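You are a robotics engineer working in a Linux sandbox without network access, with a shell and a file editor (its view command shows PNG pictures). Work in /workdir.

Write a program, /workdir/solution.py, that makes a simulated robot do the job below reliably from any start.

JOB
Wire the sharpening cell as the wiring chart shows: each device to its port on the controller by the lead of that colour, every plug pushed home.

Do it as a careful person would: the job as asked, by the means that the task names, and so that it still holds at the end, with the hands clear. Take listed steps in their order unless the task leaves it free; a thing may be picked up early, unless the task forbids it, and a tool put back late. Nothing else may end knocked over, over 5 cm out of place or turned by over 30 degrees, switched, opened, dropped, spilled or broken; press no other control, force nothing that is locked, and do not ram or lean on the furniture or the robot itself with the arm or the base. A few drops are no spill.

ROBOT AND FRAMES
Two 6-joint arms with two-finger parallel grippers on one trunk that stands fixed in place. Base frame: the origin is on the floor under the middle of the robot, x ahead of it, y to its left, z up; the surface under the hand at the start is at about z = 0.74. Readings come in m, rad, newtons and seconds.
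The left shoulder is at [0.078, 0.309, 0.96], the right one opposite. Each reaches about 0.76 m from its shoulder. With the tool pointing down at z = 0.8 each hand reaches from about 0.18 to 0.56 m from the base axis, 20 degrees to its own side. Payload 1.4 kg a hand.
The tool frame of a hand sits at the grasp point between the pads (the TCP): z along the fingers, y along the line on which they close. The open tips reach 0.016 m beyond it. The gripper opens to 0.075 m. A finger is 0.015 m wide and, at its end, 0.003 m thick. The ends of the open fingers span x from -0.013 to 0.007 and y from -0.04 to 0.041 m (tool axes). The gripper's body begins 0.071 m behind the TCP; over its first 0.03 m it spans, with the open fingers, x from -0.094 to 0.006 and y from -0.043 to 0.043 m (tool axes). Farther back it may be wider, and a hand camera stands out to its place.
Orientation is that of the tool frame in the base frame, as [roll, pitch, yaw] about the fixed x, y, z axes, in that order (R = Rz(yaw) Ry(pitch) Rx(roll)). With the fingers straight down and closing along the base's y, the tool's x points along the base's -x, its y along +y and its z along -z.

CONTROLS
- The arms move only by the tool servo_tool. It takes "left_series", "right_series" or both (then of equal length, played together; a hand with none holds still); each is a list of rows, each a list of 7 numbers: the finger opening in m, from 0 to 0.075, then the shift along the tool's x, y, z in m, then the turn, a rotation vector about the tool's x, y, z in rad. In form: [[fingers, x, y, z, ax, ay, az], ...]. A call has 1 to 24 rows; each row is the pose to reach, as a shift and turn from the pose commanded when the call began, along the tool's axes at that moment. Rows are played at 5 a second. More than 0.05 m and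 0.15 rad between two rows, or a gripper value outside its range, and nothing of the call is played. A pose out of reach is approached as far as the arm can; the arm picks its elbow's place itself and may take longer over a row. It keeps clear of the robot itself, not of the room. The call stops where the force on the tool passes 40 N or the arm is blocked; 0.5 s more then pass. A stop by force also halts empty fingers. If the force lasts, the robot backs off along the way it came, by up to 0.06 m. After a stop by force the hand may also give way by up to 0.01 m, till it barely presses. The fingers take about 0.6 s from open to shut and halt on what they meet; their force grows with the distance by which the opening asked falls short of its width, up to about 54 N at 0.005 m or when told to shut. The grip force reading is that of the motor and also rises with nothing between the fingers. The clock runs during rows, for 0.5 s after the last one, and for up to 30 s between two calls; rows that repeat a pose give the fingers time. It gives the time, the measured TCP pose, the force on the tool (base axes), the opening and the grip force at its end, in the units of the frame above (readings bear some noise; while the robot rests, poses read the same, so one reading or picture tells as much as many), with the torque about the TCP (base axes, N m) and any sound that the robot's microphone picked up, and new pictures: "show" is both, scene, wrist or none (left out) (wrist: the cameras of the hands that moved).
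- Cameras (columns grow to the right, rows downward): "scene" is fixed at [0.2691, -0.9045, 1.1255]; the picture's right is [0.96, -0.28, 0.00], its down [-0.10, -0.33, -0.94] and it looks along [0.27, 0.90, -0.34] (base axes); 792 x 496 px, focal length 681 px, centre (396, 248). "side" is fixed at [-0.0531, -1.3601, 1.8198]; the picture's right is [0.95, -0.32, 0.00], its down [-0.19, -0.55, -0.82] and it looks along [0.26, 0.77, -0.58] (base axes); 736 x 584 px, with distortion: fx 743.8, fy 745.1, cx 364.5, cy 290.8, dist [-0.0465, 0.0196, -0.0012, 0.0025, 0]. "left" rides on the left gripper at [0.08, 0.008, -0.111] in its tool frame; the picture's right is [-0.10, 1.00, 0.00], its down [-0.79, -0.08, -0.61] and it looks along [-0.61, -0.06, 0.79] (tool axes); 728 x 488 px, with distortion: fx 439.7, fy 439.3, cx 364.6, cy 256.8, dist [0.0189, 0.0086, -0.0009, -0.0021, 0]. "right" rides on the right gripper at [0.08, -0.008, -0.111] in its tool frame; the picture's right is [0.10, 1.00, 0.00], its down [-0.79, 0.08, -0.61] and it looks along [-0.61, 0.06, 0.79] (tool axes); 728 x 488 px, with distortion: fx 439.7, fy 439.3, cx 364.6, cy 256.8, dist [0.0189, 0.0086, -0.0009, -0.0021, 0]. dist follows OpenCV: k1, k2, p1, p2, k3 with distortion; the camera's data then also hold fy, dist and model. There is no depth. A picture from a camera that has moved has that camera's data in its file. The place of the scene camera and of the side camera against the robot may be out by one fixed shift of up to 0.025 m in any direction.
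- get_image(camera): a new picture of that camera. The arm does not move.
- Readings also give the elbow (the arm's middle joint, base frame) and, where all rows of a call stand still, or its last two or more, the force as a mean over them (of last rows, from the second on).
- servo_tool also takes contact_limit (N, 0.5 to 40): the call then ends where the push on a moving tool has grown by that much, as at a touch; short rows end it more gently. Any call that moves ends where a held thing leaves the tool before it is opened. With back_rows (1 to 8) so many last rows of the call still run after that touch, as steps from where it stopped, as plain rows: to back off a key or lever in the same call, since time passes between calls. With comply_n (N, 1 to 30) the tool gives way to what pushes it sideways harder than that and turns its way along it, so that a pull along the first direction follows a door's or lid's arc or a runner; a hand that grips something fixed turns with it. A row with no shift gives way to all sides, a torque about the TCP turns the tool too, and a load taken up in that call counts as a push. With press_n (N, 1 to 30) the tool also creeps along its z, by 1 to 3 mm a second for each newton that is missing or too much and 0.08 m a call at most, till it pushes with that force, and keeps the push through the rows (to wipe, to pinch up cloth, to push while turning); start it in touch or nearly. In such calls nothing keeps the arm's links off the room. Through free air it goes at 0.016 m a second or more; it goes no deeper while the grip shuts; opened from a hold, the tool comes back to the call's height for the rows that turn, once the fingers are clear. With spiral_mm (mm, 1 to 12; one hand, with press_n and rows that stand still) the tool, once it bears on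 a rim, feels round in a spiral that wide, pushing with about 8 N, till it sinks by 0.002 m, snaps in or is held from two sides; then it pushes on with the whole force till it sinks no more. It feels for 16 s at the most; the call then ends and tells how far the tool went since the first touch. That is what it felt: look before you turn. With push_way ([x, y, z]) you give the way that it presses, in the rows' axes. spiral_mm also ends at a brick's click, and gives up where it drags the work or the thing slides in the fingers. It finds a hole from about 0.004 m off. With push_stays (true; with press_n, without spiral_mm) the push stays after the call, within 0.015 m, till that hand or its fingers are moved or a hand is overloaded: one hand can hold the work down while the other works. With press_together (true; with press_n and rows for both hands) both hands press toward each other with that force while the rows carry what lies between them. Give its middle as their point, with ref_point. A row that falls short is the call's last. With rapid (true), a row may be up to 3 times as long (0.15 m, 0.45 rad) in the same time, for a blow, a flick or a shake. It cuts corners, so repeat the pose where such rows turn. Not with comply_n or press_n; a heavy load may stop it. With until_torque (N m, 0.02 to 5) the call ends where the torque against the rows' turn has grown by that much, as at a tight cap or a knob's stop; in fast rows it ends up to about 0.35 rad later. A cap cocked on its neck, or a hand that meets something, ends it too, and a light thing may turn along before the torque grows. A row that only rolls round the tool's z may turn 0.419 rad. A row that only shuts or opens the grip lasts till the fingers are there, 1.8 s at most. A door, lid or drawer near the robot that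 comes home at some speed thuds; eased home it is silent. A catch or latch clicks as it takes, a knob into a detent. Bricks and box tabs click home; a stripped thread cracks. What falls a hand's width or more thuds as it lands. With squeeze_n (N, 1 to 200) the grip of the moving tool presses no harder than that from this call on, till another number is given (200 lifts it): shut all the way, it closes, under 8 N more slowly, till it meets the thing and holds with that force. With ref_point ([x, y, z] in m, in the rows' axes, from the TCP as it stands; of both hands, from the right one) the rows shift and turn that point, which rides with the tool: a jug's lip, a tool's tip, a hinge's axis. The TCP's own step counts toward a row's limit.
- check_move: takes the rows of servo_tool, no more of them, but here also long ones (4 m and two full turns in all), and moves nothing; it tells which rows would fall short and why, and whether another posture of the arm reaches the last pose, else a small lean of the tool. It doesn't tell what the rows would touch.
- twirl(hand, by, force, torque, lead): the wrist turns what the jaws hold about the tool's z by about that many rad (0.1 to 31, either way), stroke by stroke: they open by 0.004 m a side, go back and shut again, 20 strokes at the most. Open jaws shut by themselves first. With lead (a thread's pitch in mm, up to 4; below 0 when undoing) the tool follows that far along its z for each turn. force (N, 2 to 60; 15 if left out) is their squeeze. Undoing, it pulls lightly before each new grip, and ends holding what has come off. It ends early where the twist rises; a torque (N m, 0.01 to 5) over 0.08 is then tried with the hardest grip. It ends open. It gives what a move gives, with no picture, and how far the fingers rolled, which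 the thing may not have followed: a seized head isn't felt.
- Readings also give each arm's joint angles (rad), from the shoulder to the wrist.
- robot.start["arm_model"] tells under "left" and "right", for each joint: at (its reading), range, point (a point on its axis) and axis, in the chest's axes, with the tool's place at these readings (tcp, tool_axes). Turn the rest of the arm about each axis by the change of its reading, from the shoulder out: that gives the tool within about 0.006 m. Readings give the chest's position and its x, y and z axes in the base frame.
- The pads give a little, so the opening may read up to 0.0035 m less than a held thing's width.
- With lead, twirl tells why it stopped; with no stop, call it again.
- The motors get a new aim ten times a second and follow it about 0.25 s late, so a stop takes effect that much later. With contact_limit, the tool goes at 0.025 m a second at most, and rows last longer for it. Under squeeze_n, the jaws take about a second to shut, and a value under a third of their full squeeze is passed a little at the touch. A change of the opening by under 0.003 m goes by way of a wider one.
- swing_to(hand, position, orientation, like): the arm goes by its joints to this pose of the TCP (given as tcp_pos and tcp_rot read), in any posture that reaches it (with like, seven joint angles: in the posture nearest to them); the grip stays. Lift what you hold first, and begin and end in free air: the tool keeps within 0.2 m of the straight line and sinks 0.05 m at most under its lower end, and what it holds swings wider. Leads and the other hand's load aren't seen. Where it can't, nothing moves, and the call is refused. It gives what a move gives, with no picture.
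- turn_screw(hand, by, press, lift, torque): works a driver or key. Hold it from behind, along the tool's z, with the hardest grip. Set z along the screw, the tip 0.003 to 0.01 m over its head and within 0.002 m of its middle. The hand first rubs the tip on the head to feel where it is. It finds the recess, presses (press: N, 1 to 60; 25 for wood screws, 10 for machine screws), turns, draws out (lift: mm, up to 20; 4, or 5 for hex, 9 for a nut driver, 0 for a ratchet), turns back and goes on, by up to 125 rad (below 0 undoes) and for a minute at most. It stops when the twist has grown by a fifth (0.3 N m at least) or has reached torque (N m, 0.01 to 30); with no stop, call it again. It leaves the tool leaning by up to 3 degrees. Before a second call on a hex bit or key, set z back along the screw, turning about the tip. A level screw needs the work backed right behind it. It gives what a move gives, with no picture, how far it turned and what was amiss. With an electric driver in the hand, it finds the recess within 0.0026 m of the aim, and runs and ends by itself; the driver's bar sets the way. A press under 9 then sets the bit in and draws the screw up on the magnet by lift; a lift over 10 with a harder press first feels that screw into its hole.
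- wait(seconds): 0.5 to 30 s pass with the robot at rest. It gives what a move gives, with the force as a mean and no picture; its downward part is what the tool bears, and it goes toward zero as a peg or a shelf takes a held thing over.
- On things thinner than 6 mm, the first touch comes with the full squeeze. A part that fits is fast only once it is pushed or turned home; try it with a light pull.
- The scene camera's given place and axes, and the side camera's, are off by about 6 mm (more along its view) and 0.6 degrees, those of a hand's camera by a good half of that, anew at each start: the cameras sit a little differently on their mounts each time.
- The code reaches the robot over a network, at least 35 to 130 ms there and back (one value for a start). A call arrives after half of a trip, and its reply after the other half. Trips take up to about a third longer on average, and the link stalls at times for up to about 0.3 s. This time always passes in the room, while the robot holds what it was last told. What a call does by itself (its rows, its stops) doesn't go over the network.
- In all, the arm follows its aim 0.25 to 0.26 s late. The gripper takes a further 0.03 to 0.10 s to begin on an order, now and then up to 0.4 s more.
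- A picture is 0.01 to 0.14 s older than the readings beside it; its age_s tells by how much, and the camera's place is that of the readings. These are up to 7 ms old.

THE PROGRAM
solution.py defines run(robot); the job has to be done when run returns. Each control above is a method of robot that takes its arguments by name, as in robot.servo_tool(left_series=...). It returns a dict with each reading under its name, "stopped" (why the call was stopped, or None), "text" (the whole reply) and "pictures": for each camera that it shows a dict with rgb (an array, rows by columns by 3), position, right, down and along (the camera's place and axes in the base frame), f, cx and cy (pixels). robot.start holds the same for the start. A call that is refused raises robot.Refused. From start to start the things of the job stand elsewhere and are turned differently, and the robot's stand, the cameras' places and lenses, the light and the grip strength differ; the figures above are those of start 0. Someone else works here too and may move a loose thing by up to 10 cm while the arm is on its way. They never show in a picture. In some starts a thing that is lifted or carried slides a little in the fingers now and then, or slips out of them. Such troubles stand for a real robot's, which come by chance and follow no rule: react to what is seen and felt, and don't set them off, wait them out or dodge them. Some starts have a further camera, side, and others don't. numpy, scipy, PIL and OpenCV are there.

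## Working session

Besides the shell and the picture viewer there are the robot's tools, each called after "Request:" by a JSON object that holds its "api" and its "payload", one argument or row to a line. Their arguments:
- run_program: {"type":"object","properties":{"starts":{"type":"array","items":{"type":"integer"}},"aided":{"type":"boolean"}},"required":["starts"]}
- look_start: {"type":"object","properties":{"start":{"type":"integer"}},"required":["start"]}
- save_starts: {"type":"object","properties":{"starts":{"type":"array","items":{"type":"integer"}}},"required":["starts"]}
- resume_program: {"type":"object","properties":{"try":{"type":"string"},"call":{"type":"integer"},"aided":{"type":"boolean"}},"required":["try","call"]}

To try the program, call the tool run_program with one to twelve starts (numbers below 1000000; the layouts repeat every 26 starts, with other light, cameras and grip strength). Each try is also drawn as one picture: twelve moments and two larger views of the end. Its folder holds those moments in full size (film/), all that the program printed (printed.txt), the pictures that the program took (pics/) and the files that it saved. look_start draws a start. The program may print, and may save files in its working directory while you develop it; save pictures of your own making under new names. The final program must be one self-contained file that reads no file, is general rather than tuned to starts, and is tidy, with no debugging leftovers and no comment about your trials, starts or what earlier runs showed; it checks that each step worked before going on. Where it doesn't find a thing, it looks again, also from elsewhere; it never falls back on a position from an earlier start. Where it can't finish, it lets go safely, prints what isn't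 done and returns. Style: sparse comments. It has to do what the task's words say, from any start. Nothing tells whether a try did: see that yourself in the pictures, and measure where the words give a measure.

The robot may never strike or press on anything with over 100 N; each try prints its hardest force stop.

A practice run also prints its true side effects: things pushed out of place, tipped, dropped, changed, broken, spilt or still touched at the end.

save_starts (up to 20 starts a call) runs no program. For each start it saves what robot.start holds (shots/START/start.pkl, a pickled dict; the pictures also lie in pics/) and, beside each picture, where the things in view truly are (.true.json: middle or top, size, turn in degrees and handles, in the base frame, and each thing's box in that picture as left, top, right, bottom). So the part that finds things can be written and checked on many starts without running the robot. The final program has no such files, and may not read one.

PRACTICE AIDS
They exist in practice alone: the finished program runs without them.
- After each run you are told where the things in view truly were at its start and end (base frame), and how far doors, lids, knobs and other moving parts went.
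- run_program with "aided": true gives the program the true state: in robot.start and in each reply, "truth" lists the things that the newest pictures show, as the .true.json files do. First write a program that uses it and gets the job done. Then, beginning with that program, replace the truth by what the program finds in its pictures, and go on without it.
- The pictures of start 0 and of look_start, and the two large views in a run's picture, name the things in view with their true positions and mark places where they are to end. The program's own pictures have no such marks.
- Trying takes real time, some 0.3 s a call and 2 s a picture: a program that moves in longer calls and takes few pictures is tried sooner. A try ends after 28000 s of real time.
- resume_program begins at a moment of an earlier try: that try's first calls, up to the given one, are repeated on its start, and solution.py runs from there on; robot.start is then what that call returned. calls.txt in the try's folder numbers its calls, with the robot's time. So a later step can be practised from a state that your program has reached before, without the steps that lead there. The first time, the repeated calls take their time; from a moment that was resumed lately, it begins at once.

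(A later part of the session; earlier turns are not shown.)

```bash
cd /workdir && ls -la . src runs tmp && cat build.py dev.py && cat src/a_kin.py
```

```text
.:
total 84
drwxr-xr-x  8 agent agent  4096 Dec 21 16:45 .
drwxr-xr-x 22 root  root   4096 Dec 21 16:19 ..
-rw-r--r--  1 agent agent   119 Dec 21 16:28 build.py
-rw-r--r--  1 agent agent   616 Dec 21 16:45 dev.py
-rw-r--r--  1 agent agent  1819 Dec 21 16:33 mont.py
drwxr-xr-x  2 agent agent  4096 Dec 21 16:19 pics
drwxr-xr-x  8 agent agent  4096 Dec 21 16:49 runs
drwxr-xr-x 34 agent agent  4096 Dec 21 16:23 shots
-rw-r--r--  1 agent agent 35350 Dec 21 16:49 solution.py
drwxr-xr-x  2 agent agent  4096 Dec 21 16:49 src
drwxr-xr-x  3 agent agent  4096 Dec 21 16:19 start0
drwxr-xr-x  2 agent agent  4096 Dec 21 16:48 tmp

runs:
total 32
drwxr-xr-x 8 agent agent 4096 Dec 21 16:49 .
drwxr-xr-x 8 agent agent 4096 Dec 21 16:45 ..
drwxr-xr-x 4 agent agent 4096 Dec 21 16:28 003_start0
drwxr-xr-x 4 agent agent 4096 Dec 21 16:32 004_start0
drwxr-xr-x 4 agent agent 4096 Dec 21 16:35 005_start0
drwxr-xr-x 4 agent agent 4096 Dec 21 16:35 005_start1
drwxr-xr-x 4 agent agent 4096 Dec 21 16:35 005_start2
drwxr-xr-x 4 agent agent 4096 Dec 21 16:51 006_start0

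src:
total 64
drwxr-xr-x 2 agent agent  4096 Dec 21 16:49 .
drwxr-xr-x 8 agent agent  4096 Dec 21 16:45 ..
-rw-r--r-- 1 agent agent  4382 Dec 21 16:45 a_kin.py
-rw-r--r-- 1 agent agent 10622 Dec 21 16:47 b_vision.py
-rw-r--r-- 1 agent agent  9614 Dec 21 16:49 c_calib.py
-rw-r--r-- 1 agent agent  6587 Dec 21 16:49 d_arm.py
-rw-r--r-- 1 agent agent  2374 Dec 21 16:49 x_dev.py
-rw-r--r-- 1 agent agent  1419 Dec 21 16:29 x_id.py
-rw-r--r-- 1 agent agent  1676 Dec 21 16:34 x_survey.py
-rw-r--r-- 1 agent agent  1761 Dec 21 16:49 y_exp1.py

tmp:
total 157128
drwxr-xr-x 2 agent agent      4096 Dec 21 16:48 .
drwxr-xr-x 8 agent agent      4096 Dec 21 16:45 ..
-rw-r--r-- 1 agent agent 154380671 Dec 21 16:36 V.pkl
-rw-r--r-- 1 agent agent   1947641 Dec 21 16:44 a.png
-rw-r--r-- 1 agent agent       823 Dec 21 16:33 an1.py
-rw-r--r-- 1 agent agent      1067 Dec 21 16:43 an2.py
-rw-r--r-- 1 agent agent   4283831 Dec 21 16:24 b.png
-rw-r--r-- 1 agent agent      3059 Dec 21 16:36 ba.py
-rw-r--r-- 1 agent agent      3132 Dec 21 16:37 ba2.py
-rw-r--r-- 1 agent agent    233780 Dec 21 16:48 obs.pkl
-rw-r--r-- 1 agent agent      1042 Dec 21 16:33 rect.py
-rw-r--r-- 1 agent agent       635 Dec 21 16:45 t1.py
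-rw-r--r-- 1 agent agent      1645 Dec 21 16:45 t2.py
-rw-r--r-- 1 agent agent      1602 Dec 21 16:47 t3.py
-rw-r--r-- 1 agent agent      2964 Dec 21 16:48 t4.py
import sys
open('/workdir/solution.py','w').write('\n\n'.join(open(f).read().rstrip('\n')+'\n' for f in sys.argv[1:]))
import glob,json,time
from mont import *
for f in sorted(glob.glob('/workdir/src/[a-w]_*.py')): exec(compile(open(f).read(),f,'exec'))
np.set_printoptions(precision=4,suppress=True,linewidth=170)
def truth(s):
    T={}
    for c in ['scene','right','left','side']:
        for t in json.load(open(f'/workdir/shots/{s}/pics/000_{c}.true.json'))['things']:
            if 'plug' in t['name']: T[(t['name'].split()[0],tuple(t['centre']))]=t
    return T
def show(v): return (255*np.clip(v.rgb*.75,0,1)**.8).astype(np.uint8)
def meas(r,h): return frame(Rot.from_euler('xyz',r[h+'_tcp_rot']).as_matrix(),r[h+'_tcp_pos'])
import numpy as np
import cv2
from scipy.spatial import cKDTree
from scipy.spatial.transform import Rotation as Rot

JOINTS = [0, 1, 3, 4, 5, 6]
DOWN = np.diag([-1.0, 1.0, -1.0])
EX, EY, EZ = np.eye(3)
DEG = np.pi / 180


def norm(v):
    return float(np.linalg.norm(v))


def unit(v):
    return np.asarray(v, float) / (norm(v) + 1e-12)


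def rot(w):
    return cv2.Rodrigues(np.asarray(w, float).reshape(3))[0]


def rotvec(R):
    return Rot.from_matrix(R).as_rotvec()


def frame(R, p):
    T = np.eye(4)
    T[:3, :3], T[:3, 3] = R, p
    return T


def shifted(T, d):
    return frame(T[:3, :3], T[:3, 3] + d)


def inv(T):
    return frame(T[:3, :3].T, -T[:3, :3].T @ T[:3, 3])


def apply(T, p):
    return np.asarray(p, float) @ T[:3, :3].T + T[:3, 3]


def wrap(a):
    return (a + np.pi) % (2 * np.pi) - np.pi


def squared(M):
    u, _, vt = np.linalg.svd(M)
    return u @ vt


def between(A, B, s):
    R = rot(s * rotvec(B[:3, :3] @ A[:3, :3].T)) @ A[:3, :3]
    return frame(R, A[:3, 3] + s * (B[:3, 3] - A[:3, 3]))


def apart(A, B):
    return norm(A[:3, 3] - B[:3, 3]), norm(rotvec(A[:3, :3] @ B[:3, :3].T))


def attitude(yaw=0.0, lean=0.0, side=0.0):
    """Fingers down, leaned away from the camera's side, then sideways, then turned about the vertical."""
    return rot(EZ * yaw) @ rot(EX * side) @ rot(-EY * lean) @ DOWN


class Chain:
    """Kinematics of one arm in the base frame."""

    def __init__(self, model, chest):
        self.q0 = np.array(model['at'])[JOINTS]
        self.lo, self.hi = np.array(model['range'])[JOINTS].T
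        self.point = np.array(model['point'])[JOINTS] + chest
        self.axis = np.array([unit(a) for a in np.array(model['axis'])[JOINTS]])
        self.T0 = frame(squared(np.array(model['tool_axes']).T), np.array(model['tcp']) + chest)
        self.square = np.array([0, 0, 1, 1, 1, 0]) * np.pi / 2
        T, p, a = self.links(self.square)
        self.signs = np.sign([a[0, 2], a[4, 0], a[5, 2]])
        self.foot = p[0, :2]
        wrist = np.array([p[5, 0], p[5, 1], p[4, 2]])
        self.wrist = apply(inv(T), wrist)
        self.drop = p[3, 2] - p[4, 2]
        self.shoulder = np.array([p[1, 0] - p[0, 0], p[1, 2]])
        self.upper, self.fore = norm(p[2] - p[1]), norm(p[3] - p[2])
        self.crook = np.arctan2(p[3, 0] - p[2, 0], p[3, 2] - p[2, 2])

    def links(self, q):
        R, p = np.eye(3), np.zeros(3)
        points, axes = np.zeros((6, 3)), np.zeros((6, 3))
        for i in range(6):
            points[i], axes[i] = R @ self.point[i] + p, R @ self.axis[i]
            R = R @ rot(self.axis[i] * (q[i] - self.q0[i]))
            p = points[i] - R @ self.point[i]
        return frame(R, p) @ self.T0, points, axes

    def fk(self, q):
        return self.links(q)[0]

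    def jacobian(self, q):
        T, points, axes = self.links(q)
        return T, np.vstack([np.cross(axes, T[:3, 3] - points).T, axes.T])

    def ik(self, T):
        """Elbow-up joint angles, limits unchecked; None beyond the arm's length."""
        w = apply(T, self.wrist)
        dx, dy = w[:2] - self.foot
        yaw = np.arctan2(dy, dx)
        M = rot(-EZ * yaw) @ T[:3, :3] @ DOWN
        pitch, side = np.arctan2(M[0, 2], M[2, 2]), np.arcsin(np.clip(-M[1, 2], -1, 1))
        roll = np.arctan2(M[1, 0], M[1, 1])
        r = np.hypot(dx, dy) + self.drop * np.sin(pitch) - self.shoulder[0]
        z = w[2] + self.drop * np.cos(pitch) - self.shoulder[1]
        c = (r * r + z * z - self.upper ** 2 - self.fore ** 2) / (2 * self.upper * self.fore)
        if abs(c) > 0.985:
            return None
        bend = np.arccos(c)
        lift = np.arctan2(r, z) - np.arctan2(self.fore * np.sin(bend), self.upper + self.fore * c)
        elbow = bend - self.crook
        s = self.signs
        return self.square + [s[0] * yaw, lift, elbow, pitch - lift - elbow, s[1] * side, s[2] * roll]

    def margin(self, q):
        return -1.0 if q is None else float(min((q - self.lo).min(), (self.hi - q).min()))

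    def weight_torque(self, q):
        T, p, a = self.links(q)
        parts = [(1.3, (p[1] + p[2]) / 2, 1), (1.0, (p[2] + p[3]) / 2, 2), (1.2, apply(T, [-0.044, 0, -0.15]), 5)]
        tau = np.zeros(6)
        for mass, centre, last in parts:
            d = centre - p[:last + 1]
            tau[:last + 1] += 9.8 * mass * (d[:, 0] * a[:last + 1, 1] - d[:, 1] * a[:last + 1, 0])
        return tau
```

```bash
cd /workdir && cat src/b_vision.py src/c_calib.py
```

```text
TABLE, TOP = 0.74, 0.77
HUES = {'red': (0, 20), 'yellow': (46, 20), 'green': (132, 38), 'blue': (220, 28)}
# Half sizes of the body (thickness, width, length), and the pin's length and half width.
PLUGS = {'red': ((0.0065, 0.0065, 0.015), 0.009, 0.00275), 'yellow': ((0.0065, 0.0065, 0.015), 0.014, 0.00175),
         'green': ((0.0065, 0.0065, 0.015), 0.014, 0.00175), 'blue': ((0.005, 0.0085, 0.014), 0.012, 0.006)}
BEVEL = 0.0015
CORNERS = np.array([[i, j, k] for i in (-1, 1) for j in (-1, 1) for k in (-1, 1)], float)


def disc(size):
    size = int(size) | 1
    return cv2.getStructuringElement(cv2.MORPH_ELLIPSE, (size, size))


def sample(image, uv):
    uv = np.asarray(uv, np.float32).reshape(1, -1, 2)
    return cv2.remap(image, uv[..., 0], uv[..., 1], cv2.INTER_LINEAR, borderMode=cv2.BORDER_REPLICATE)[0]


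def segment_distance(p, a, b):
    s = np.clip((p - a) @ (b - a) / ((b - a) @ (b - a) + 1e-12), 0, 1)
    return np.linalg.norm(p - a - s[:, None] * (b - a), axis=1)


class View:
    """An undistorted, white-balanced picture; T is the camera's pose."""

    def __init__(self, picture):
        self.f = np.array([picture['f'], picture.get('fy', picture['f'])], float)
        self.c = np.array([picture['cx'], picture['cy']], float)
        self.T = frame(squared(np.c_[picture['right'], picture['down'], picture['along']]), picture['position'])
        rgb = np.ascontiguousarray(picture['rgb'])
        self.size = np.array(rgb.shape[1::-1])
        if picture.get('dist') is not None:
            K = np.array([[self.f[0], 0, self.c[0]], [0, self.f[1], self.c[1]], [0, 0, 1]])
            maps = cv2.initUndistortRectifyMap(K, np.array(picture['dist'], float), None, K,
                                               rgb.shape[1::-1], cv2.CV_32FC1)
            rgb = cv2.remap(rgb, *maps, cv2.INTER_CUBIC, borderMode=cv2.BORDER_REPLICATE)
        rgb = cv2.GaussianBlur(rgb.astype(np.float32), (0, 0), 0.6) + 2
        few = rgb[::4, ::4].reshape(-1, 3)
        light = few[few.sum(1) >= np.percentile(few.sum(1), 60)]
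        warm = light[:, 0] / light[:, 2]
        self.rgb = rgb / np.median(light[warm >= np.percentile(warm, 40)], axis=0).astype(np.float32)
        self.grey = self.rgb.mean(2)
        self.hue, self.sat, self.val = cv2.split(cv2.cvtColor(self.rgb, cv2.COLOR_RGB2HSV))
        self.masks = {}

    def pixels(self, points):
        return points[..., :2] / np.maximum(points[..., 2:], 1e-3) * self.f + self.c

    def project(self, points):
        return self.pixels(apply(inv(self.T), points))

    def inside(self, uv, border=0):
        return np.all((uv >= border) & (uv <= self.size - 1 - border), axis=-1)

    def rays(self, uv):
        uv = np.asarray(uv, float)
        return np.concatenate([(uv - self.c) / self.f, np.ones(uv.shape[:-1] + (1,))], -1) @ self.T[:3, :3].T

    def on_level(self, uv, z):
        rays = self.rays(uv)
        return self.T[:3, 3] + rays * (z - self.T[2, 3]) / np.minimum(rays[..., 2:], -1e-3)

    def scale(self, point):
        return self.f[0] / max(apply(inv(self.T), point)[2], 0.02)

    def tint(self, colour):
        """How much of each pixel has that colour, from 0 to 1."""
        if colour not in self.masks:
            hue, span = HUES[colour]
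            chroma = self.sat * self.val * (np.abs((self.hue - hue + 180) % 360 - 180) < span)
            strong = chroma * ((self.sat > 0.48) & (chroma > 0.09))
            near = cv2.dilate(strong, disc(5))
            self.masks[colour] = np.where(near > 0, np.minimum(chroma / (near + 1e-6), 1), 0).astype(np.float32)
        return self.masks[colour]

    def marks(self):
        """Dark marks on the level of the box tops: pixel, place, length, width, fullness and direction."""
        ground = cv2.morphologyEx(self.grey, cv2.MORPH_CLOSE, np.ones((29, 29), np.uint8))
        dark = 1 - self.grey / ground
        mask = (dark > 0.33) & (dark > 0.55 * cv2.dilate(dark, disc(7))) & (ground > 0.25)
        count, labels, stats, _ = cv2.connectedComponentsWithStats(mask.astype(np.uint8))
        found = []
        for i in range(1, count):
            x, y, w, h, area = stats[i]
            if not 5 <= area <= 1500 or not self.inside(np.array([[x, y], [x + w, y + h]]), 2).all():
                continue
            v, u = np.nonzero(labels[y:y + h, x:x + w] == i)
            u, v = u + x, v + y
            if self.sat[v, u].mean() > 0.55 and self.val[v, u].mean() > 0.2:
                continue
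            places = self.on_level(np.c_[u, v], TOP)[:, :2]
            weight = np.abs(self.rays(np.c_[u, v])[:, 2]) ** -3
            middle = np.average(places, axis=0, weights=weight * dark[v, u])
            spread, axes = np.linalg.eigh(np.cov(places.T))
            width, length = np.sqrt(12 * np.maximum(spread, 1e-9))
            patch = weight.sum() * (self.T[2, 3] - TOP) ** 2 / self.f.prod()
            found.append([*self.project([*middle, TOP]), *middle, length, width, patch / (length * width),
                          abs(axes[0, 1])])
        return np.array(found).reshape(-1, 8)


def outline_field(view, colour, centre, reach):
    """Signed distance (px, positive outside) to the colour's outline around a pixel."""
    lo = np.clip(np.floor(centre - reach), 0, view.size - 8).astype(int)
    hi = np.clip(np.ceil(centre + reach), lo + 8, view.size).astype(int)
    zoom = 3
    tint = cv2.resize(view.tint(colour)[lo[1]:hi[1], lo[0]:hi[0]], None, fx=zoom, fy=zoom,
                      interpolation=cv2.INTER_LINEAR)
    mask = (tint > 0.5).astype(np.uint8)
    outside = np.minimum(cv2.distanceTransform(1 - mask, cv2.DIST_L2, 5), 500)
    within = np.minimum(cv2.distanceTransform(mask, cv2.DIST_L2, 5), 500)
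    field = cv2.GaussianBlur(np.where(mask, 0.5 - within, outside - 0.5).astype(np.float32) / zoom, (0, 0), 1.5)
    return lambda uv: sample(field, (uv - lo + 0.5) * zoom - 0.5)


def plug_outline(view, colour, C):
    """Points of the body's silhouette edges (plug frame) and their outward normals, for the plug at C in the camera."""
    half, pin, pin_half = PLUGS[colour]
    corners = CORNERS * (np.array(half) - BEVEL)
    uv = view.pixels(apply(C, corners))
    hull = cv2.convexHull(uv.astype(np.float32), returnPoints=False).ravel()
    scale = view.f[0] / max(C[2, 3], 0.02)
    points, normals = [], []
    for a, b in zip(hull, np.roll(hull, -1)):
        count = int(np.ceil(norm(uv[b] - uv[a]) / scale / 0.0013))
        n = unit([uv[b, 1] - uv[a, 1], uv[a, 0] - uv[b, 0]])
        n *= np.sign(n @ (uv[a] - uv.mean(0)))
        points += [corners[a] + (corners[b] - corners[a]) * (k + 0.5) / count for k in range(count)]
        normals += [n] * count
    points, normals = np.array(points), np.array(normals)
    at = view.pixels(apply(C, points)) + normals * BEVEL * scale
    ends = view.pixels(apply(C, np.outer([-half[2] - 0.012, -half[2], half[2], half[2] + pin], EZ)))
    keep = segment_distance(at, ends[0], ends[1]) > 0.0042 * scale
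    if C[:3, 2] @ (C[:3, 3] + C[:3, 2] * half[2]) < 0:
        keep &= segment_distance(at, ends[2], ends[3]) > (pin_half + 0.0006) * scale
    return points[keep], normals[keep]


def fit_plug(views, colour, T0, sigma, cameras=None):
    """Fits the plug's pose (z toward the pin, y across its width) to its outlines.

    sigma is the allowed spread of shift and turn along the axes of the frame that T0 is given in.
    Returns the pose, the share of the outline that agrees, and the share that is seen to disagree.
    """
    cameras = [inv(c) for c in (cameras or [v.T for v in views])]
    fields = []
    for view, cam in zip(views, cameras):
        p = apply(cam, T0[:3, 3])
        fields.append(outline_field(view, colour, view.pixels(p), 0.045 * view.f[0] / max(p[2], 0.05)))
    x, sigma = np.zeros(6), np.array(sigma, float)
    agree = disagree = 0.0
    for slack in (0.004, 0.004, 0.003, 0.003, 0.002, 0.002, 0.001, 0.001, 0.0006, 0.0006, 0.0005, 0.0005):
        T = frame(rot(x[3:]) @ T0[:3, :3], T0[:3, 3] + x[:3])
        H, g, good, bad = np.diag(sigma ** -2.0), x / sigma ** 2, [], []
        for view, cam, field in zip(views, cameras, fields):
            points, normals = plug_outline(view, colour, cam @ T)
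            if len(points) < 4:
                return T, 0.0, 1.0
            P = apply(cam @ T, points)
            scale = view.f[0] / np.maximum(P[:, 2], 0.02)
            uv = view.pixels(P) + normals * (BEVEL * scale)[:, None]
            r = field(uv)
            slope = np.c_[field(uv + [1, 0]) - field(uv - [1, 0]), field(uv + [0, 1]) - field(uv - [0, 1])] / 2
            facing = (slope * normals).sum(1)
            hidden = ~view.inside(uv, 1) | ((r > 1.5) & (sample(view.val, uv - normals) < 0.3))
            weight = ~hidden * (facing > 0.3) / (1 + (r / np.maximum(slack * scale, 0.8)) ** 2) / 1.0
            dP = np.c_[normals, -(normals * P[:, :2]).sum(1) / P[:, 2]] * scale[:, None] @ cam[:3, :3]
            J = np.c_[dP, np.cross(points @ T[:3, :3].T, dP)]
            H, g = H + J.T @ (J * weight[:, None]), g + J.T @ (weight * r)
            close = np.abs(r) < np.maximum(0.0007 * scale, 1.1)
            good.append(close & ~hidden)
            bad.append(~close & ~hidden)
        step = np.linalg.solve(H, -g)
        x += step / max(1.0, norm(step[:3]) / 0.008, norm(step[3:]) / 0.3)
        agree, disagree = np.concatenate(good).mean(), np.concatenate(bad).mean()
    return frame(rot(x[3:]) @ T0[:3, :3], T0[:3, 3] + x[:3]), float(agree), float(disagree)


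def lying(colour, place, yaw, level=TABLE):
    along = np.array([np.cos(yaw), np.sin(yaw), 0])
    return frame(np.c_[EZ, np.cross(along, EZ), along], [place[0], place[1], level + PLUGS[colour][0][0]])


def fingertips(view, mount):
    """Pixels of the two open fingers' tips, or None where they do not stand out."""
    found = []
    for uv in view.pixels(apply(inv(mount), FINGERTIPS)):
        x, y = np.round(uv).astype(int) - 40
        patch = cv2.resize(view.grey[y:y + 90, x:x + 80], None, fx=4, fy=4, interpolation=cv2.INTER_LINEAR)
        ground, finger = np.median(patch[:60]), np.percentile(patch[-60:], 8)
        if ground < 1.8 * finger:
            return None
        _, labels = cv2.connectedComponents((patch < (ground + finger) / 2).astype(np.uint8))
        v, u = np.nonzero(labels == labels[-20, np.argmin(patch[-20])])
        end = v < v.min() + 12
        if v.min() < 8 or np.ptp(u[end]) > 64:
            return None
        found.append([x + (u[end].mean() + 0.5) / 4 - 0.5, y + v.min() / 4 - 0.5])
    return np.array(found)


FINGERTIPS = np.array([[0.006, -0.039, 0.0152], [0.006, 0.039, 0.0152]])
# The row of boxes, in its own frame: the origin lies amid the controller's ports, y runs along the sockets.
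SOCKETS = {'camera': 0.32, 'sensor': 0.2, 'CAM': 0.105, '1': 0.063, '2': 0.021, '3': -0.021, '4': -0.063,
           'MOTOR': -0.105, 'lamp': -0.2, 'relay': -0.32}
SOCKET_SIZE = {name: (0.0125, 0.005) if name in ('camera', 'CAM') else (0.0052, 0.0052) if name in ('MOTOR', 'relay')
               else (0.0035, 0.0035) for name in SOCKETS}
MARKS = np.array([[0, y, TOP] for y in SOCKETS.values()] + [[0.031, 0.008 * k - 0.06, TOP] for k in range(16)])
MARK_SIZE = np.array(list(SOCKET_SIZE.values()) + [(0.02, 0.0025)] * 16)


def mark_kinds(marks):
    """For each mark of the model, which of the seen marks have its shape."""
    length, width, full = marks[:, 4], marks[:, 5], marks[:, 6]
    L, W = MARK_SIZE[:, :1], MARK_SIZE[:, 1:]
    return ((length > 0.75 * L) & (length < 1.15 * L + 0.0022) & (width > 0.55 * W) & (width < 1.15 * W + 0.0016)
            & (full > 0.8))


def match_marks(marks, places, gate):
    if not len(marks):
        return np.zeros((0, 2), int)
    d = np.linalg.norm(places[:, None, :2] - marks[None, :, 2:4], axis=2) + ~mark_kinds(marks)
    nearest = d.argmin(1)
    pairs = [(i, j) for i, j in enumerate(nearest) if d[i, j] < gate and d[:, j].argmin() == i]
    return np.array(pairs, int).reshape(-1, 2)


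def search_marks(marks, places=None, spread=None):
    """Matches the seen marks to the model by trying pairs of sockets, near the expected places if there are any."""
    best, best_score = np.zeros((0, 2), int), 0.0
    if len(marks) < 2:
        return best
    model, seen = MARKS[:, 0] + 1j * MARKS[:, 1], marks[:, 2] + 1j * marks[:, 3]
    fits = mark_kinds(marks)
    options = np.argwhere(fits[:len(SOCKETS)])
    if places is not None:
        options = [(i, j) for i, j in options if norm(places[i, :2] - marks[j, 2:4]) < spread]
    for i, j in options:
        for k, m in options:
            if not i < k <= i + 4 or j == m:
                continue
            factor = (seen[m] - seen[j]) / (model[k] - model[i])
            if abs(abs(factor) - 1) > 0.12 or abs(np.angle(factor)) > 0.7:
                continue
            guess = seen[j] + factor * (model - model[i])
            pairs = match_marks(marks, np.c_[guess.real, guess.imag], 0.003)
            score = np.sum(np.where(pairs[:, 0] < len(SOCKETS), 1.0, 0.3)
                           * (1 - np.abs(guess[pairs[:, 0]] - seen[pairs[:, 1]]) / 0.006))
            if score > best_score:
                best, best_score = pairs, score
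    return best


class Calibration:
    """Finds the row's place and each arm's errors from the sockets and vents that the hand cameras see.

    Per arm: five terms for each joint (offset, give under weight, play by motion, play by weight, scale),
    then the turn and shift of the camera's mount, and the shift and tilt of the arm's foot.
    """
    MEAN = np.r_[np.zeros(6), 0, 0.001, 0.002, 0.005, 0.002, 0, -0.003, -0.001, -0.001, -0.001, -0.001, -0.001,
                 0, 0, 0, 0.002, 0.003, 0, np.zeros(15), 0, -0.01]
    SPREAD = np.r_[0.015, 0.02, 0.02, 0.035, 0.03, 0.035, 1e-5, 0.001, 0.002, 0.006, 0.006, 1e-5, [0.0006] * 6,
                   1e-5, 1e-5, 1e-5, 0.002, 0.002, 1e-5, [0.005] * 6, [0.006] * 3, [0.003] * 3, [0.003] * 3,
                   0.005, 0.008]

    def __init__(self, chains, mounts):
        self.chains, self.mounts = chains, mounts
        self.x = {hand: self.MEAN.copy() for hand in chains}
        self.place = None
        self.sights, self.tips = [], {hand: [] for hand in chains}

    @property
    def row(self):
        return frame(np.eye(3), [*self.place, 0])

    def socket(self, name):
        return apply(self.row, [0, SOCKETS[name], TOP])

    def terms(self, hand, q, way=0.0):
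        chain = self.chains[hand]
        tau = chain.weight_torque(q)
        return np.array([np.ones(6), tau, way * np.ones(6), np.tanh(tau / 0.05), q - chain.square])

    def error(self, hand, terms):
        return (self.x[hand][:30].reshape(5, 6) * terms).sum(0)

    def foot(self, hand):
        x, p = self.x[hand], self.chains[hand].point[0]
        R = rot([x[39], x[40], 0])
        return frame(R, p - R @ p + x[36:39])

    def tool(self, hand, q, way=0.0):
        return self.foot(hand) @ self.chains[hand].fk(q + self.error(hand, self.terms(hand, q, way)))

    def mount(self, hand):
        return self.mounts[hand] @ frame(rot(self.x[hand][30:33]), self.x[hand][33:36])

    def joints(self, hand, T):
        """Motor angles that truly put the tool at T."""
        true = self.chains[hand].ik(inv(self.foot(hand)) @ T)
        if true is None:
            return None
        q = true - self.x[hand][:6]
        return true - self.error(hand, self.terms(hand, q))

    def locate(self, view):
        view.mount = self.mount(view.hand)
        view.tool = self.tool(view.hand, view.q, view.way)
        view.T = view.tool @ view.mount

    def learn(self, view):
        """Uses the marks in a picture; returns how many were recognised."""
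        marks = view.marks()
        known = sum(s[0] == view.hand for s in self.sights)
        if self.place is None:
            pairs = search_marks(marks)
            if np.sum(pairs[:, 0] < len(SOCKETS)) < 4 or len(pairs) < 9:
                return 0
            self.place = np.mean(marks[pairs[:, 1], 2:4] - MARKS[pairs[:, 0], :2], axis=0)
        else:
            places = apply(self.row, MARKS)
            pairs = search_marks(marks, places, 0.06 if known < 1 else 0.018 if known < 3 else 0.01)
            if len(pairs) < (7 if known < 1 else 2):
                pairs = match_marks(marks, places, 0.005 if known >= 3 else 0.0)
                pairs = pairs[pairs[:, 0] < len(SOCKETS)]
        if not len(pairs):
            return 0
        self.sights.append((view.hand, view.q, self.terms(view.hand, view.q, view.way), MARKS[pairs[:, 0]],
                            (marks[pairs[:, 1], :2] - view.c) / view.f))
        self.solve(6 if known < 3 else 2)
        self.locate(view)
        return len(pairs)

    def learn_tips(self, view):
        """Uses the open fingers' tips to place the camera on the hand."""
        mount = self.mounts[view.hand]
        tips = fingertips(view, mount)
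        if tips is None:
            return False
        tips = (tips - view.c) / view.f
        rays = np.c_[tips, np.ones(2)] @ mount[:3, :3].T
        depths = np.linalg.lstsq(np.c_[-rays[0], rays[1]], FINGERTIPS[1] - FINGERTIPS[0], rcond=None)[0]
        off = mount[:3, 3] + rays * depths[:, None] - FINGERTIPS
        if norm(off[1] - off[0]) > 0.001 or norm(off[0]) > 0.013:
            return False
        self.tips[view.hand].append(tips)
        return True

    @staticmethod
    def residual(P, seen):
        """Image residual of points in the camera frame, with its slopes by the points and by the mount."""
        slope = np.zeros((len(P), 2, 3))
        slope[:, 0, 0] = slope[:, 1, 1] = 1 / P[:, 2]
        slope[:, :, 2] = -P[:, :2] / P[:, 2:] ** 2
        by_mount = np.concatenate([np.cross(slope, P[:, None]), -slope], 2)
        return (P[:, :2] / P[:, 2:] - seen).ravel(), slope, by_mount.reshape(-1, 6)

    def solve(self, rounds):
        hands, n = list(self.chains), len(self.MEAN)
        spread = np.r_[self.SPREAD, self.SPREAD, 1.0, 1.0]
        for _ in range(rounds):
            H = np.diag(spread ** -2.0)
            g = np.r_[self.x[hands[0]] - self.MEAN, self.x[hands[1]] - self.MEAN, 0, 0] / spread ** 2
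            self.misfit = []
            poses = {hand: (self.foot(hand), self.mount(hand)) for hand in hands}
            for hand, q, terms, model, seen in self.sights:
                foot, mount = poses[hand]
                T, points, axes = self.chains[hand].links(q + self.error(hand, terms))
                points, axes = apply(foot, points[[0, 1, 2, 3, 4, 5, 0, 0]]), np.r_[axes @ foot[:3, :3].T, [EX, EY]]
                cam, P = foot @ T @ mount, apply(self.row, model)
                r, slope, by_mount = self.residual(apply(inv(cam), P), seen)
                slope = slope @ cam[:3, :3].T
                by_axis = -np.einsum('nak,njk->naj', slope, np.cross(axes, P[:, None] - points)).reshape(-1, 8)
                slope = slope.reshape(-1, 3)
                J = np.c_[np.tile(by_axis[:, :6], 5) * terms.ravel(), by_mount, -slope, by_axis[:, 6:], slope[:, :2]]
                # The marks of one picture share that posture's own small joint errors.
                shared = by_axis[:, :6] * 0.0012
                noise = np.full(len(r), 0.001 ** 2)
                for _ in range(2):
                    W = np.linalg.inv(np.diag(noise) + shared @ shared.T)
                    noise = 0.001 ** 2 * (1 + np.abs(noise * (W @ r)) / 0.002)
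                W /= 1 + np.sqrt(r @ W @ r / len(r)) / 4
                at = np.r_[np.arange(n) + n * hands.index(hand), 2 * n, 2 * n + 1]
                H[np.ix_(at, at)] += J.T @ W @ J
                g[at] += J.T @ W @ r
                self.misfit.append(r)
            for k, hand in enumerate(hands):
                if self.tips[hand]:
                    r, _, J = self.residual(apply(inv(poses[hand][1]), FINGERTIPS), np.median(self.tips[hand], axis=0))
                    at = n * k + np.arange(30, 36)
                    H[np.ix_(at, at)] += J.T @ J / 0.0012 ** 2
                    g[at] += J.T @ r / 0.0012 ** 2
            step = np.linalg.solve(H, -g)
            for k, hand in enumerate(hands):
                self.x[hand] = self.x[hand] + step[n * k:n * k + n]
            self.place = self.place + step[-2:]
```

```bash
cd /workdir && cat src/d_arm.py src/x_dev.py src/y_exp1.py mont.py
```

```text
OPEN = 0.075
FRICTION = np.array([0.0055, 0.018, 0.015, 0.0095, 0.012, 0.011])


class Setback(Exception):
    """A step did not work out; the job may try again."""


class Arm:
    """One arm, driven through its joints' friction. Poses are true ones, by the calibration."""

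    def __init__(self, robot, hand, chain, cal):
        self.robot, self.hand, self.chain, self.cal = robot, hand, chain, cal
        self.side = 1 if hand == 'left' else -1
        self.q, self.way = chain.q0.copy(), np.zeros(6)
        self.aim, self.aim_q = chain.fk(chain.q0), chain.q0.copy()
        self.slack = np.array([-FRICTION, FRICTION])
        self.opening = OPEN
        self.read(robot.start)

    def read(self, reply):
        hand = self.hand
        q = np.array(reply[hand + '_joint angles'])[JOINTS]
        T, J = self.chain.jacobian(q)
        R = Rot.from_euler('xyz', reply[hand + '_tcp_rot']).as_matrix()
        trust = np.array([1 / 0.00015] * 3 + [1 / 0.001] * 3)
        e = np.r_[reply[hand + '_tcp_pos'] - T[:3, 3], rotvec(R @ T[:3, :3].T)] * trust
        J = J * trust[:, None]
        q = q + np.linalg.solve(J.T @ J + np.eye(6) / 0.0008 ** 2, J.T @ e)
        self.way = np.where(np.abs(q - self.q) > 0.003, np.clip((self.aim_q - q) / 0.005, -1, 1), self.way)
        self.q, self.reply = q, reply
        self.gap, self.force = reply[hand + '_finger_gap'], np.array(reply[hand + '_wrist_force'])

    @property
    def T(self):
        return self.cal.tool(self.hand, self.q, self.way)

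    def joints(self, T, margin=0.03):
        q = self.cal.joints(self.hand, T)
        return q if self.chain.margin(q) > margin else None

    def play(self, aims, **options):
        """Plays joint aims as rows; returns why the robot stopped, or None."""
        for first in range(0, len(aims), 16):
            poses = [self.chain.fk(q) for q in aims[first:first + 16]]
            rows = [[self.opening, *D[:3, 3], *rotvec(D[:3, :3])] for D in (inv(self.aim) @ T for T in poses)]
            reply = self.robot.servo_tool(**{self.hand + '_series': [[float(v) for v in row] for row in rows]},
                                          **options)
            self.aim, self.aim_q = poses[-1], aims[first + len(poses) - 1]
            self.read(reply)
            if reply['stopped']:
                if 'commanded pose is now the measured' in reply['text']:
                    self.aim, self.aim_q = self.chain.fk(self.q), self.q.copy()
                return reply['stopped']
        return None

    def steps(self, start, end, pace):
        """Joint values from start to end, so close that no row passes the pace (m) or the turning limit."""
        count = 1
        while True:
            qs = [start + (end - start) * k / count for k in range(count + 1)]
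            poses = [self.chain.fk(q) for q in qs]
            worst = max(max(d / pace, a / min(0.13, 6 * pace)) for d, a in map(apart, poses, poses[1:]))
            if worst <= 1:
                return qs[1:]
            count = max(count + 1, int(np.ceil(count * worst)))

    def follow(self, path, pace=0.03, **options):
        """Goes through motor angles, leading each joint by its friction."""
        aims, last, aim = [], self.q, self.aim_q
        for goal in path:
            for q in self.steps(last, goal, pace):
                way = np.sign(q - last) * (np.abs(goal - last) > 0.001)
                ahead = q + np.where(way > 0, self.slack[1], np.where(way < 0, self.slack[0], self.slack.mean(0)))
                aims += self.steps(aim, np.clip(ahead, self.chain.lo + 0.002, self.chain.hi - 0.002), 0.045)
                last, aim = q, aims[-1]
        before = self.q
        stopped = self.play(aims + [aim], **options)
        if not stopped:
            lag = aim - self.q
            for side, sign in enumerate((-1, 1)):
                moved = (way == sign) & (sign * (self.q - before) > 0.002) & (np.abs(lag) < 2.2 * FRICTION)
                self.slack[side] = np.where(moved, 0.6 * self.slack[side] + 0.4 * lag, self.slack[side])
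                self.slack[side] = 0.9 * self.slack[side] + 0.1 * sign * FRICTION
        return stopped

    def line(self, goal, start=None):
        """Motor angles along the straight way to a pose, or None."""
        start = self.T if start is None else start
        d, a = apart(start, goal)
        count = int(np.ceil(max(d / 0.025, a / 0.2, 1)))
        path = [self.joints(between(start, goal, k / count), 0.0) for k in range(1, count + 1)]
        return None if any(q is None for q in path) else path

    def move(self, goal, pace=0.03, within=None, **options):
        path = self.line(goal)
        if path is None:
            raise Setback('the %s arm cannot reach a pose' % self.hand)
        stopped = self.follow(path, pace, **options)
        if within and not stopped:
            stopped = self.settle(goal, within)
        return stopped

    def settle(self, goal, within, point=(0, 0, 0.01), tries=5):
        """Nudges the joints until a point of the tool is where the goal pose has it."""
        for _ in range(tries):
            T = self.T
            miss = apply(goal, point) - apply(T, point)
            twist = rotvec(goal[:3, :3] @ T[:3, :3].T)
            if norm(miss) < within and norm(twist) < 1.5 * DEG:
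                break
            _, p, a = self.chain.links(self.q)
            J = np.vstack([np.cross(a, apply(T, point) - p).T, 0.03 * a.T])
            e = np.r_[miss, 0.03 * twist]
            cost = np.array([1, 1.5, 1.2, 0.6, 0.6, 0.3]) * 0.03
            free = np.ones(6, bool)
            for _ in range(3):
                step = np.linalg.solve((J * free).T @ (J * free) + np.diag(cost ** 2) * 0.1, (J * free).T @ e)
                free &= np.abs(step) > 0.0012
            step *= free
            lag = self.aim_q - self.q
            edge = np.where(step > 0, self.slack[1], self.slack[0])
            taut = (lag * step > 0) & (np.abs(lag) > 0.6 * np.abs(edge))
            aim = self.q + step + np.where(free, np.where(taut, 0.3 * edge + 0.7 * lag, edge), 0.7 * lag)
            stopped = self.play(self.steps(self.aim_q, aim, 0.045) + [aim])
            if stopped:
                return stopped
        return None

    def grip(self, opening, rows=2, **options):
        self.opening = opening
        return self.play([self.aim_q] * rows, **options)

    def look(self):
        view = View(self.robot.get_image(camera=self.hand)['pictures'][self.hand])
        view.hand, view.q, view.way = self.hand, self.q.copy(), self.way.copy()
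        self.cal.locate(view)
        return view
import pickle
np.set_printoptions(precision=4,suppress=True,linewidth=170)
def show(v): return (255*np.clip(v.rgb*.75,0,1)**.8).astype(np.uint8)
def setup(robot):
    st=robot.start; chest=np.array([0,0,.96])
    ch={h:Chain(st['arm_model'][h],chest) for h in ('left','right')}
    cal=Calibration(ch,{h:inv(ch[h].fk(ch[h].q0))@View(st['pictures'][h]).T for h in ch})
    return cal,{h:Arm(robot,h,ch[h],cal) for h in ch}
def rep(arm,T,tag=''):
    print(tag,arm.hand,'miss',((arm.T[:3,3]-T[:3,3])*1e3).round(1),np.degrees(rotvec(arm.T[:3,:3]@T[:3,:3].T)).round(1),'gap',arm.gap,'F',arm.force,arm.reply['stopped'])
def survey(robot,cal,arms):
    for a in arms.values(): a.move(frame(attitude(),[.28,a.side*.40,1.0]))
    for a in arms.values():
        v=a.look(); print('tips',cal.learn_tips(v))
    for a in (arms['right'],arms['left']):
        s=a.side
        a.move(frame(attitude(),[.30,s*.08,.98])); v=a.look(); print(cal.learn(v),cal.learn_tips(v),cal.place)
        for y,x,z,yaw,lean,side in [(0.0,.02,.90,-25,25,0),(-.04,-.03,.93,-30,10,-20),(.05,.0,.87,10,15,15),(.14,0,.95,-60,0,0),(.28,0,.95,0,10,0)]:
            T=frame(attitude(s*yaw*DEG,lean*DEG,s*side*DEG),[cal.place[0]+x,cal.place[1]+s*y,z])
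            if a.joints(T) is None: print('skip'); continue
            a.move(T); v=a.look(); print(cal.learn(v),cal.learn_tips(v),cal.place,np.std(cal.misfit[-1])*440); rep(a,T)
        a.move(frame(attitude(),[.28,s*.40,1.0]))
    for h in arms: x=cal.x[h]; print(h,np.degrees(x[:6]).round(1),np.degrees(x[30:33]).round(2),(x[33:]*1e3).round(1))
def state_save(name,cal,arms,**kw):
    pickle.dump(dict(x=cal.x,place=cal.place,sights=cal.sights,tips=cal.tips,mounts=cal.mounts,arms={h:{k:v for k,v in a.__dict__.items() if k not in('robot','chain','cal','reply')} for h,a in arms.items()},**kw),open(name,'wb'))
def draw_plug(im,v,colour,C,col=(255,0,255)):
    half,pin,_=PLUGS[colour]
    p,n=plug_outline(v,colour,C); P=apply(C,p); uv=v.pixels(P)+n*(BEVEL*v.f[0]/P[:,2])[:,None]
    for u in np.vstack([uv,v.pixels(apply(C,[[0,0,half[2]+pin]]))]):
        if v.inside(u,1): im[int(round(u[1])),int(round(u[0]))]=col
    return im
def crop(im,u,r=90,k=2):
    return cv2.resize(cv2.getRectSubPix(im,(2*r,2*r),(float(round(u[0]))+.5,float(round(u[1]))+.5)),None,fx=k,fy=k,interpolation=cv2.INTER_NEAREST)
def put(n,im): cv2.imwrite(n+'.png',im[...,::-1])
def run(robot):
    cal,arms=setup(robot); survey(robot,cal,arms)
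    A,B=arms['right'],arms['left']
    colour='green'; P=lying(colour,(.457,-.206),(-86-90)*DEG); P[:3,3]-=.003*P[:3,2]
    def grasp(P,h):
        z=-EZ; x=unit(P[:3,2]*[1,1,0]); R=np.c_[x,np.cross(z,x),z]
        return frame(R,np.r_[P[:2,3]-x[:2]*.007,TABLE+.016+h])
    A.opening=.035
    A.move(grasp(P,.2)); 
    for h in (.04,.012):
        A.move(grasp(P,h),within=.0015); rep(A,grasp(P,h)); v=A.look()
        P,g,b=fit_plug([v],colour,P,[.01,.01,.003,.02,.02,.3]); print('plug',P[:3,3],P[:3,2],g,b)
        put(f'pick{h}',crop(draw_plug(show(v),v,colour,inv(v.T)@P),v.project(P[:3,3])))
    T=grasp(P,0.001); A.move(T,.006,within=.001); rep(A,T); A.look()
    T=grasp(P,-0.004); print(A.move(T,.002)); rep(A,T,'touch'); print(A.T[2,3]-.016)
    A.grip(0.0,4,squeeze_n=30); rep(A,T,'grip'); print(A.reply['text'])
    H=inv(A.T)@P
    def inhand(H,tag):
        v=A.look(); H,g,b=fit_plug([v],colour,H,[.004,.001,.004,.01,.3,.01],[v.mount])
        print(tag,'in hand',H[:3,3]*1e3,'phi',np.degrees(np.arctan2(H[0,2],H[2,2])),H[1,2],g,b,'gap',A.gap)
        put(tag,crop(draw_plug(show(v),v,colour,inv(v.mount)@H),v.pixels(apply(inv(v.mount),H[:3,3])),130)); return H
    H=inhand(H,'gripped')
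    A.move(grasp(P,.16)); H=inhand(H,'lifted')
    TA=frame(attitude(0,0,40*DEG),[.42,-.05,.90]); print(A.move(TA,within=.002)); rep(A,TA); H=inhand(H,'presented')
    robot.get_image(camera='scene')
    B.opening=0.0
    zb=-TA[:3,1]; xb=TA[:3,0]; RB=np.c_[xb,np.cross(zb,xb),zb]
    TB=frame(RB,apply(TA,[-.02,.05,.03])); print(B.move(frame(RB,TB[:3,3]+[0,.08,.08]))); print(B.move(TB,within=.002)); rep(B,TB); put('side',show(B.look()))
    state_save('state.pkl',cal,arms,H=H,TA=TA,RB=RB)
import pickle,sys,numpy as np,cv2
def load(s): return pickle.load(open(f'/workdir/shots/{s}/start.pkl','rb'))
def mont(ims,cols,w=None):
    H=max(i.shape[0] for i in ims);W=max(i.shape[1] for i in ims)
    rows=(len(ims)+cols-1)//cols
    o=np.zeros((H*rows,W*cols,3),np.uint8)
    for k,i in enumerate(ims):
        if i.ndim==2: i=np.dstack([i]*3)
        o[(k//cols)*H:(k//cols)*H+i.shape[0],(k%cols)*W:(k%cols)*W+i.shape[1]]=i
    if w: o=cv2.resize(o,(w,int(o.shape[0]*w/o.shape[1])),interpolation=cv2.INTER_AREA)
    return o
def save(n,i): cv2.imwrite(n,i[...,::-1] if i.ndim==3 else i)
if __name__=='__main__':
    cam=sys.argv[1]; ss=[int(x) for x in sys.argv[3:]]
    ims=[]
    for s in ss:
        i=load(s)['pictures'][cam]['rgb'].copy()
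        cv2.putText(i,str(s),(10,30),0,1,(255,0,255),2); ims.append(i)
    save(sys.argv[2],mont(ims,2))
def plot(series,w=500,h=330,title='',xl=None,yl=None,lines=True):
    im=np.full((h,w,3),255,np.uint8)
    X=np.concatenate([s[0] for s in series]);Y=np.concatenate([s[1] for s in series])
    x0,x1=xl or (X.min(),X.max());y0,y1=yl or (Y.min(),Y.max())
    f=lambda x,y:(int(40+(x-x0)/(x1-x0+1e-12)*(w-50)),int(h-20-(y-y0)/(y1-y0+1e-12)*(h-45)))
    cols=[(220,0,0),(0,150,0),(0,0,220),(200,120,0),(160,0,160),(0,150,150),(0,0,0)]
    if y0<0<y1: cv2.line(im,f(x0,0),f(x1,0),(190,190,190))
    if x0<0<x1: cv2.line(im,f(0,y0),f(0,y1),(190,190,190))
    for k,(x,y) in enumerate(series):
        p=[f(a,b) for a,b in zip(x,y)]
        for a in p: cv2.circle(im,a,2,cols[k%7],-1)
        if lines:
            for a,b in zip(p,p[1:]): cv2.line(im,a,b,cols[k%7],1,cv2.LINE_AA)
    for t,p in [(title,(50,14)),(f'{y1:.3g}',(0,28)),(f'{y0:.3g}',(0,h-20)),(f'{x0:.3g}',(40,h-4)),(f'{x1:.3g}',(w-45,h-4))]: cv2.putText(im,t,p,0,.42,(0,0,0),1,cv2.LINE_AA)
    return im
```

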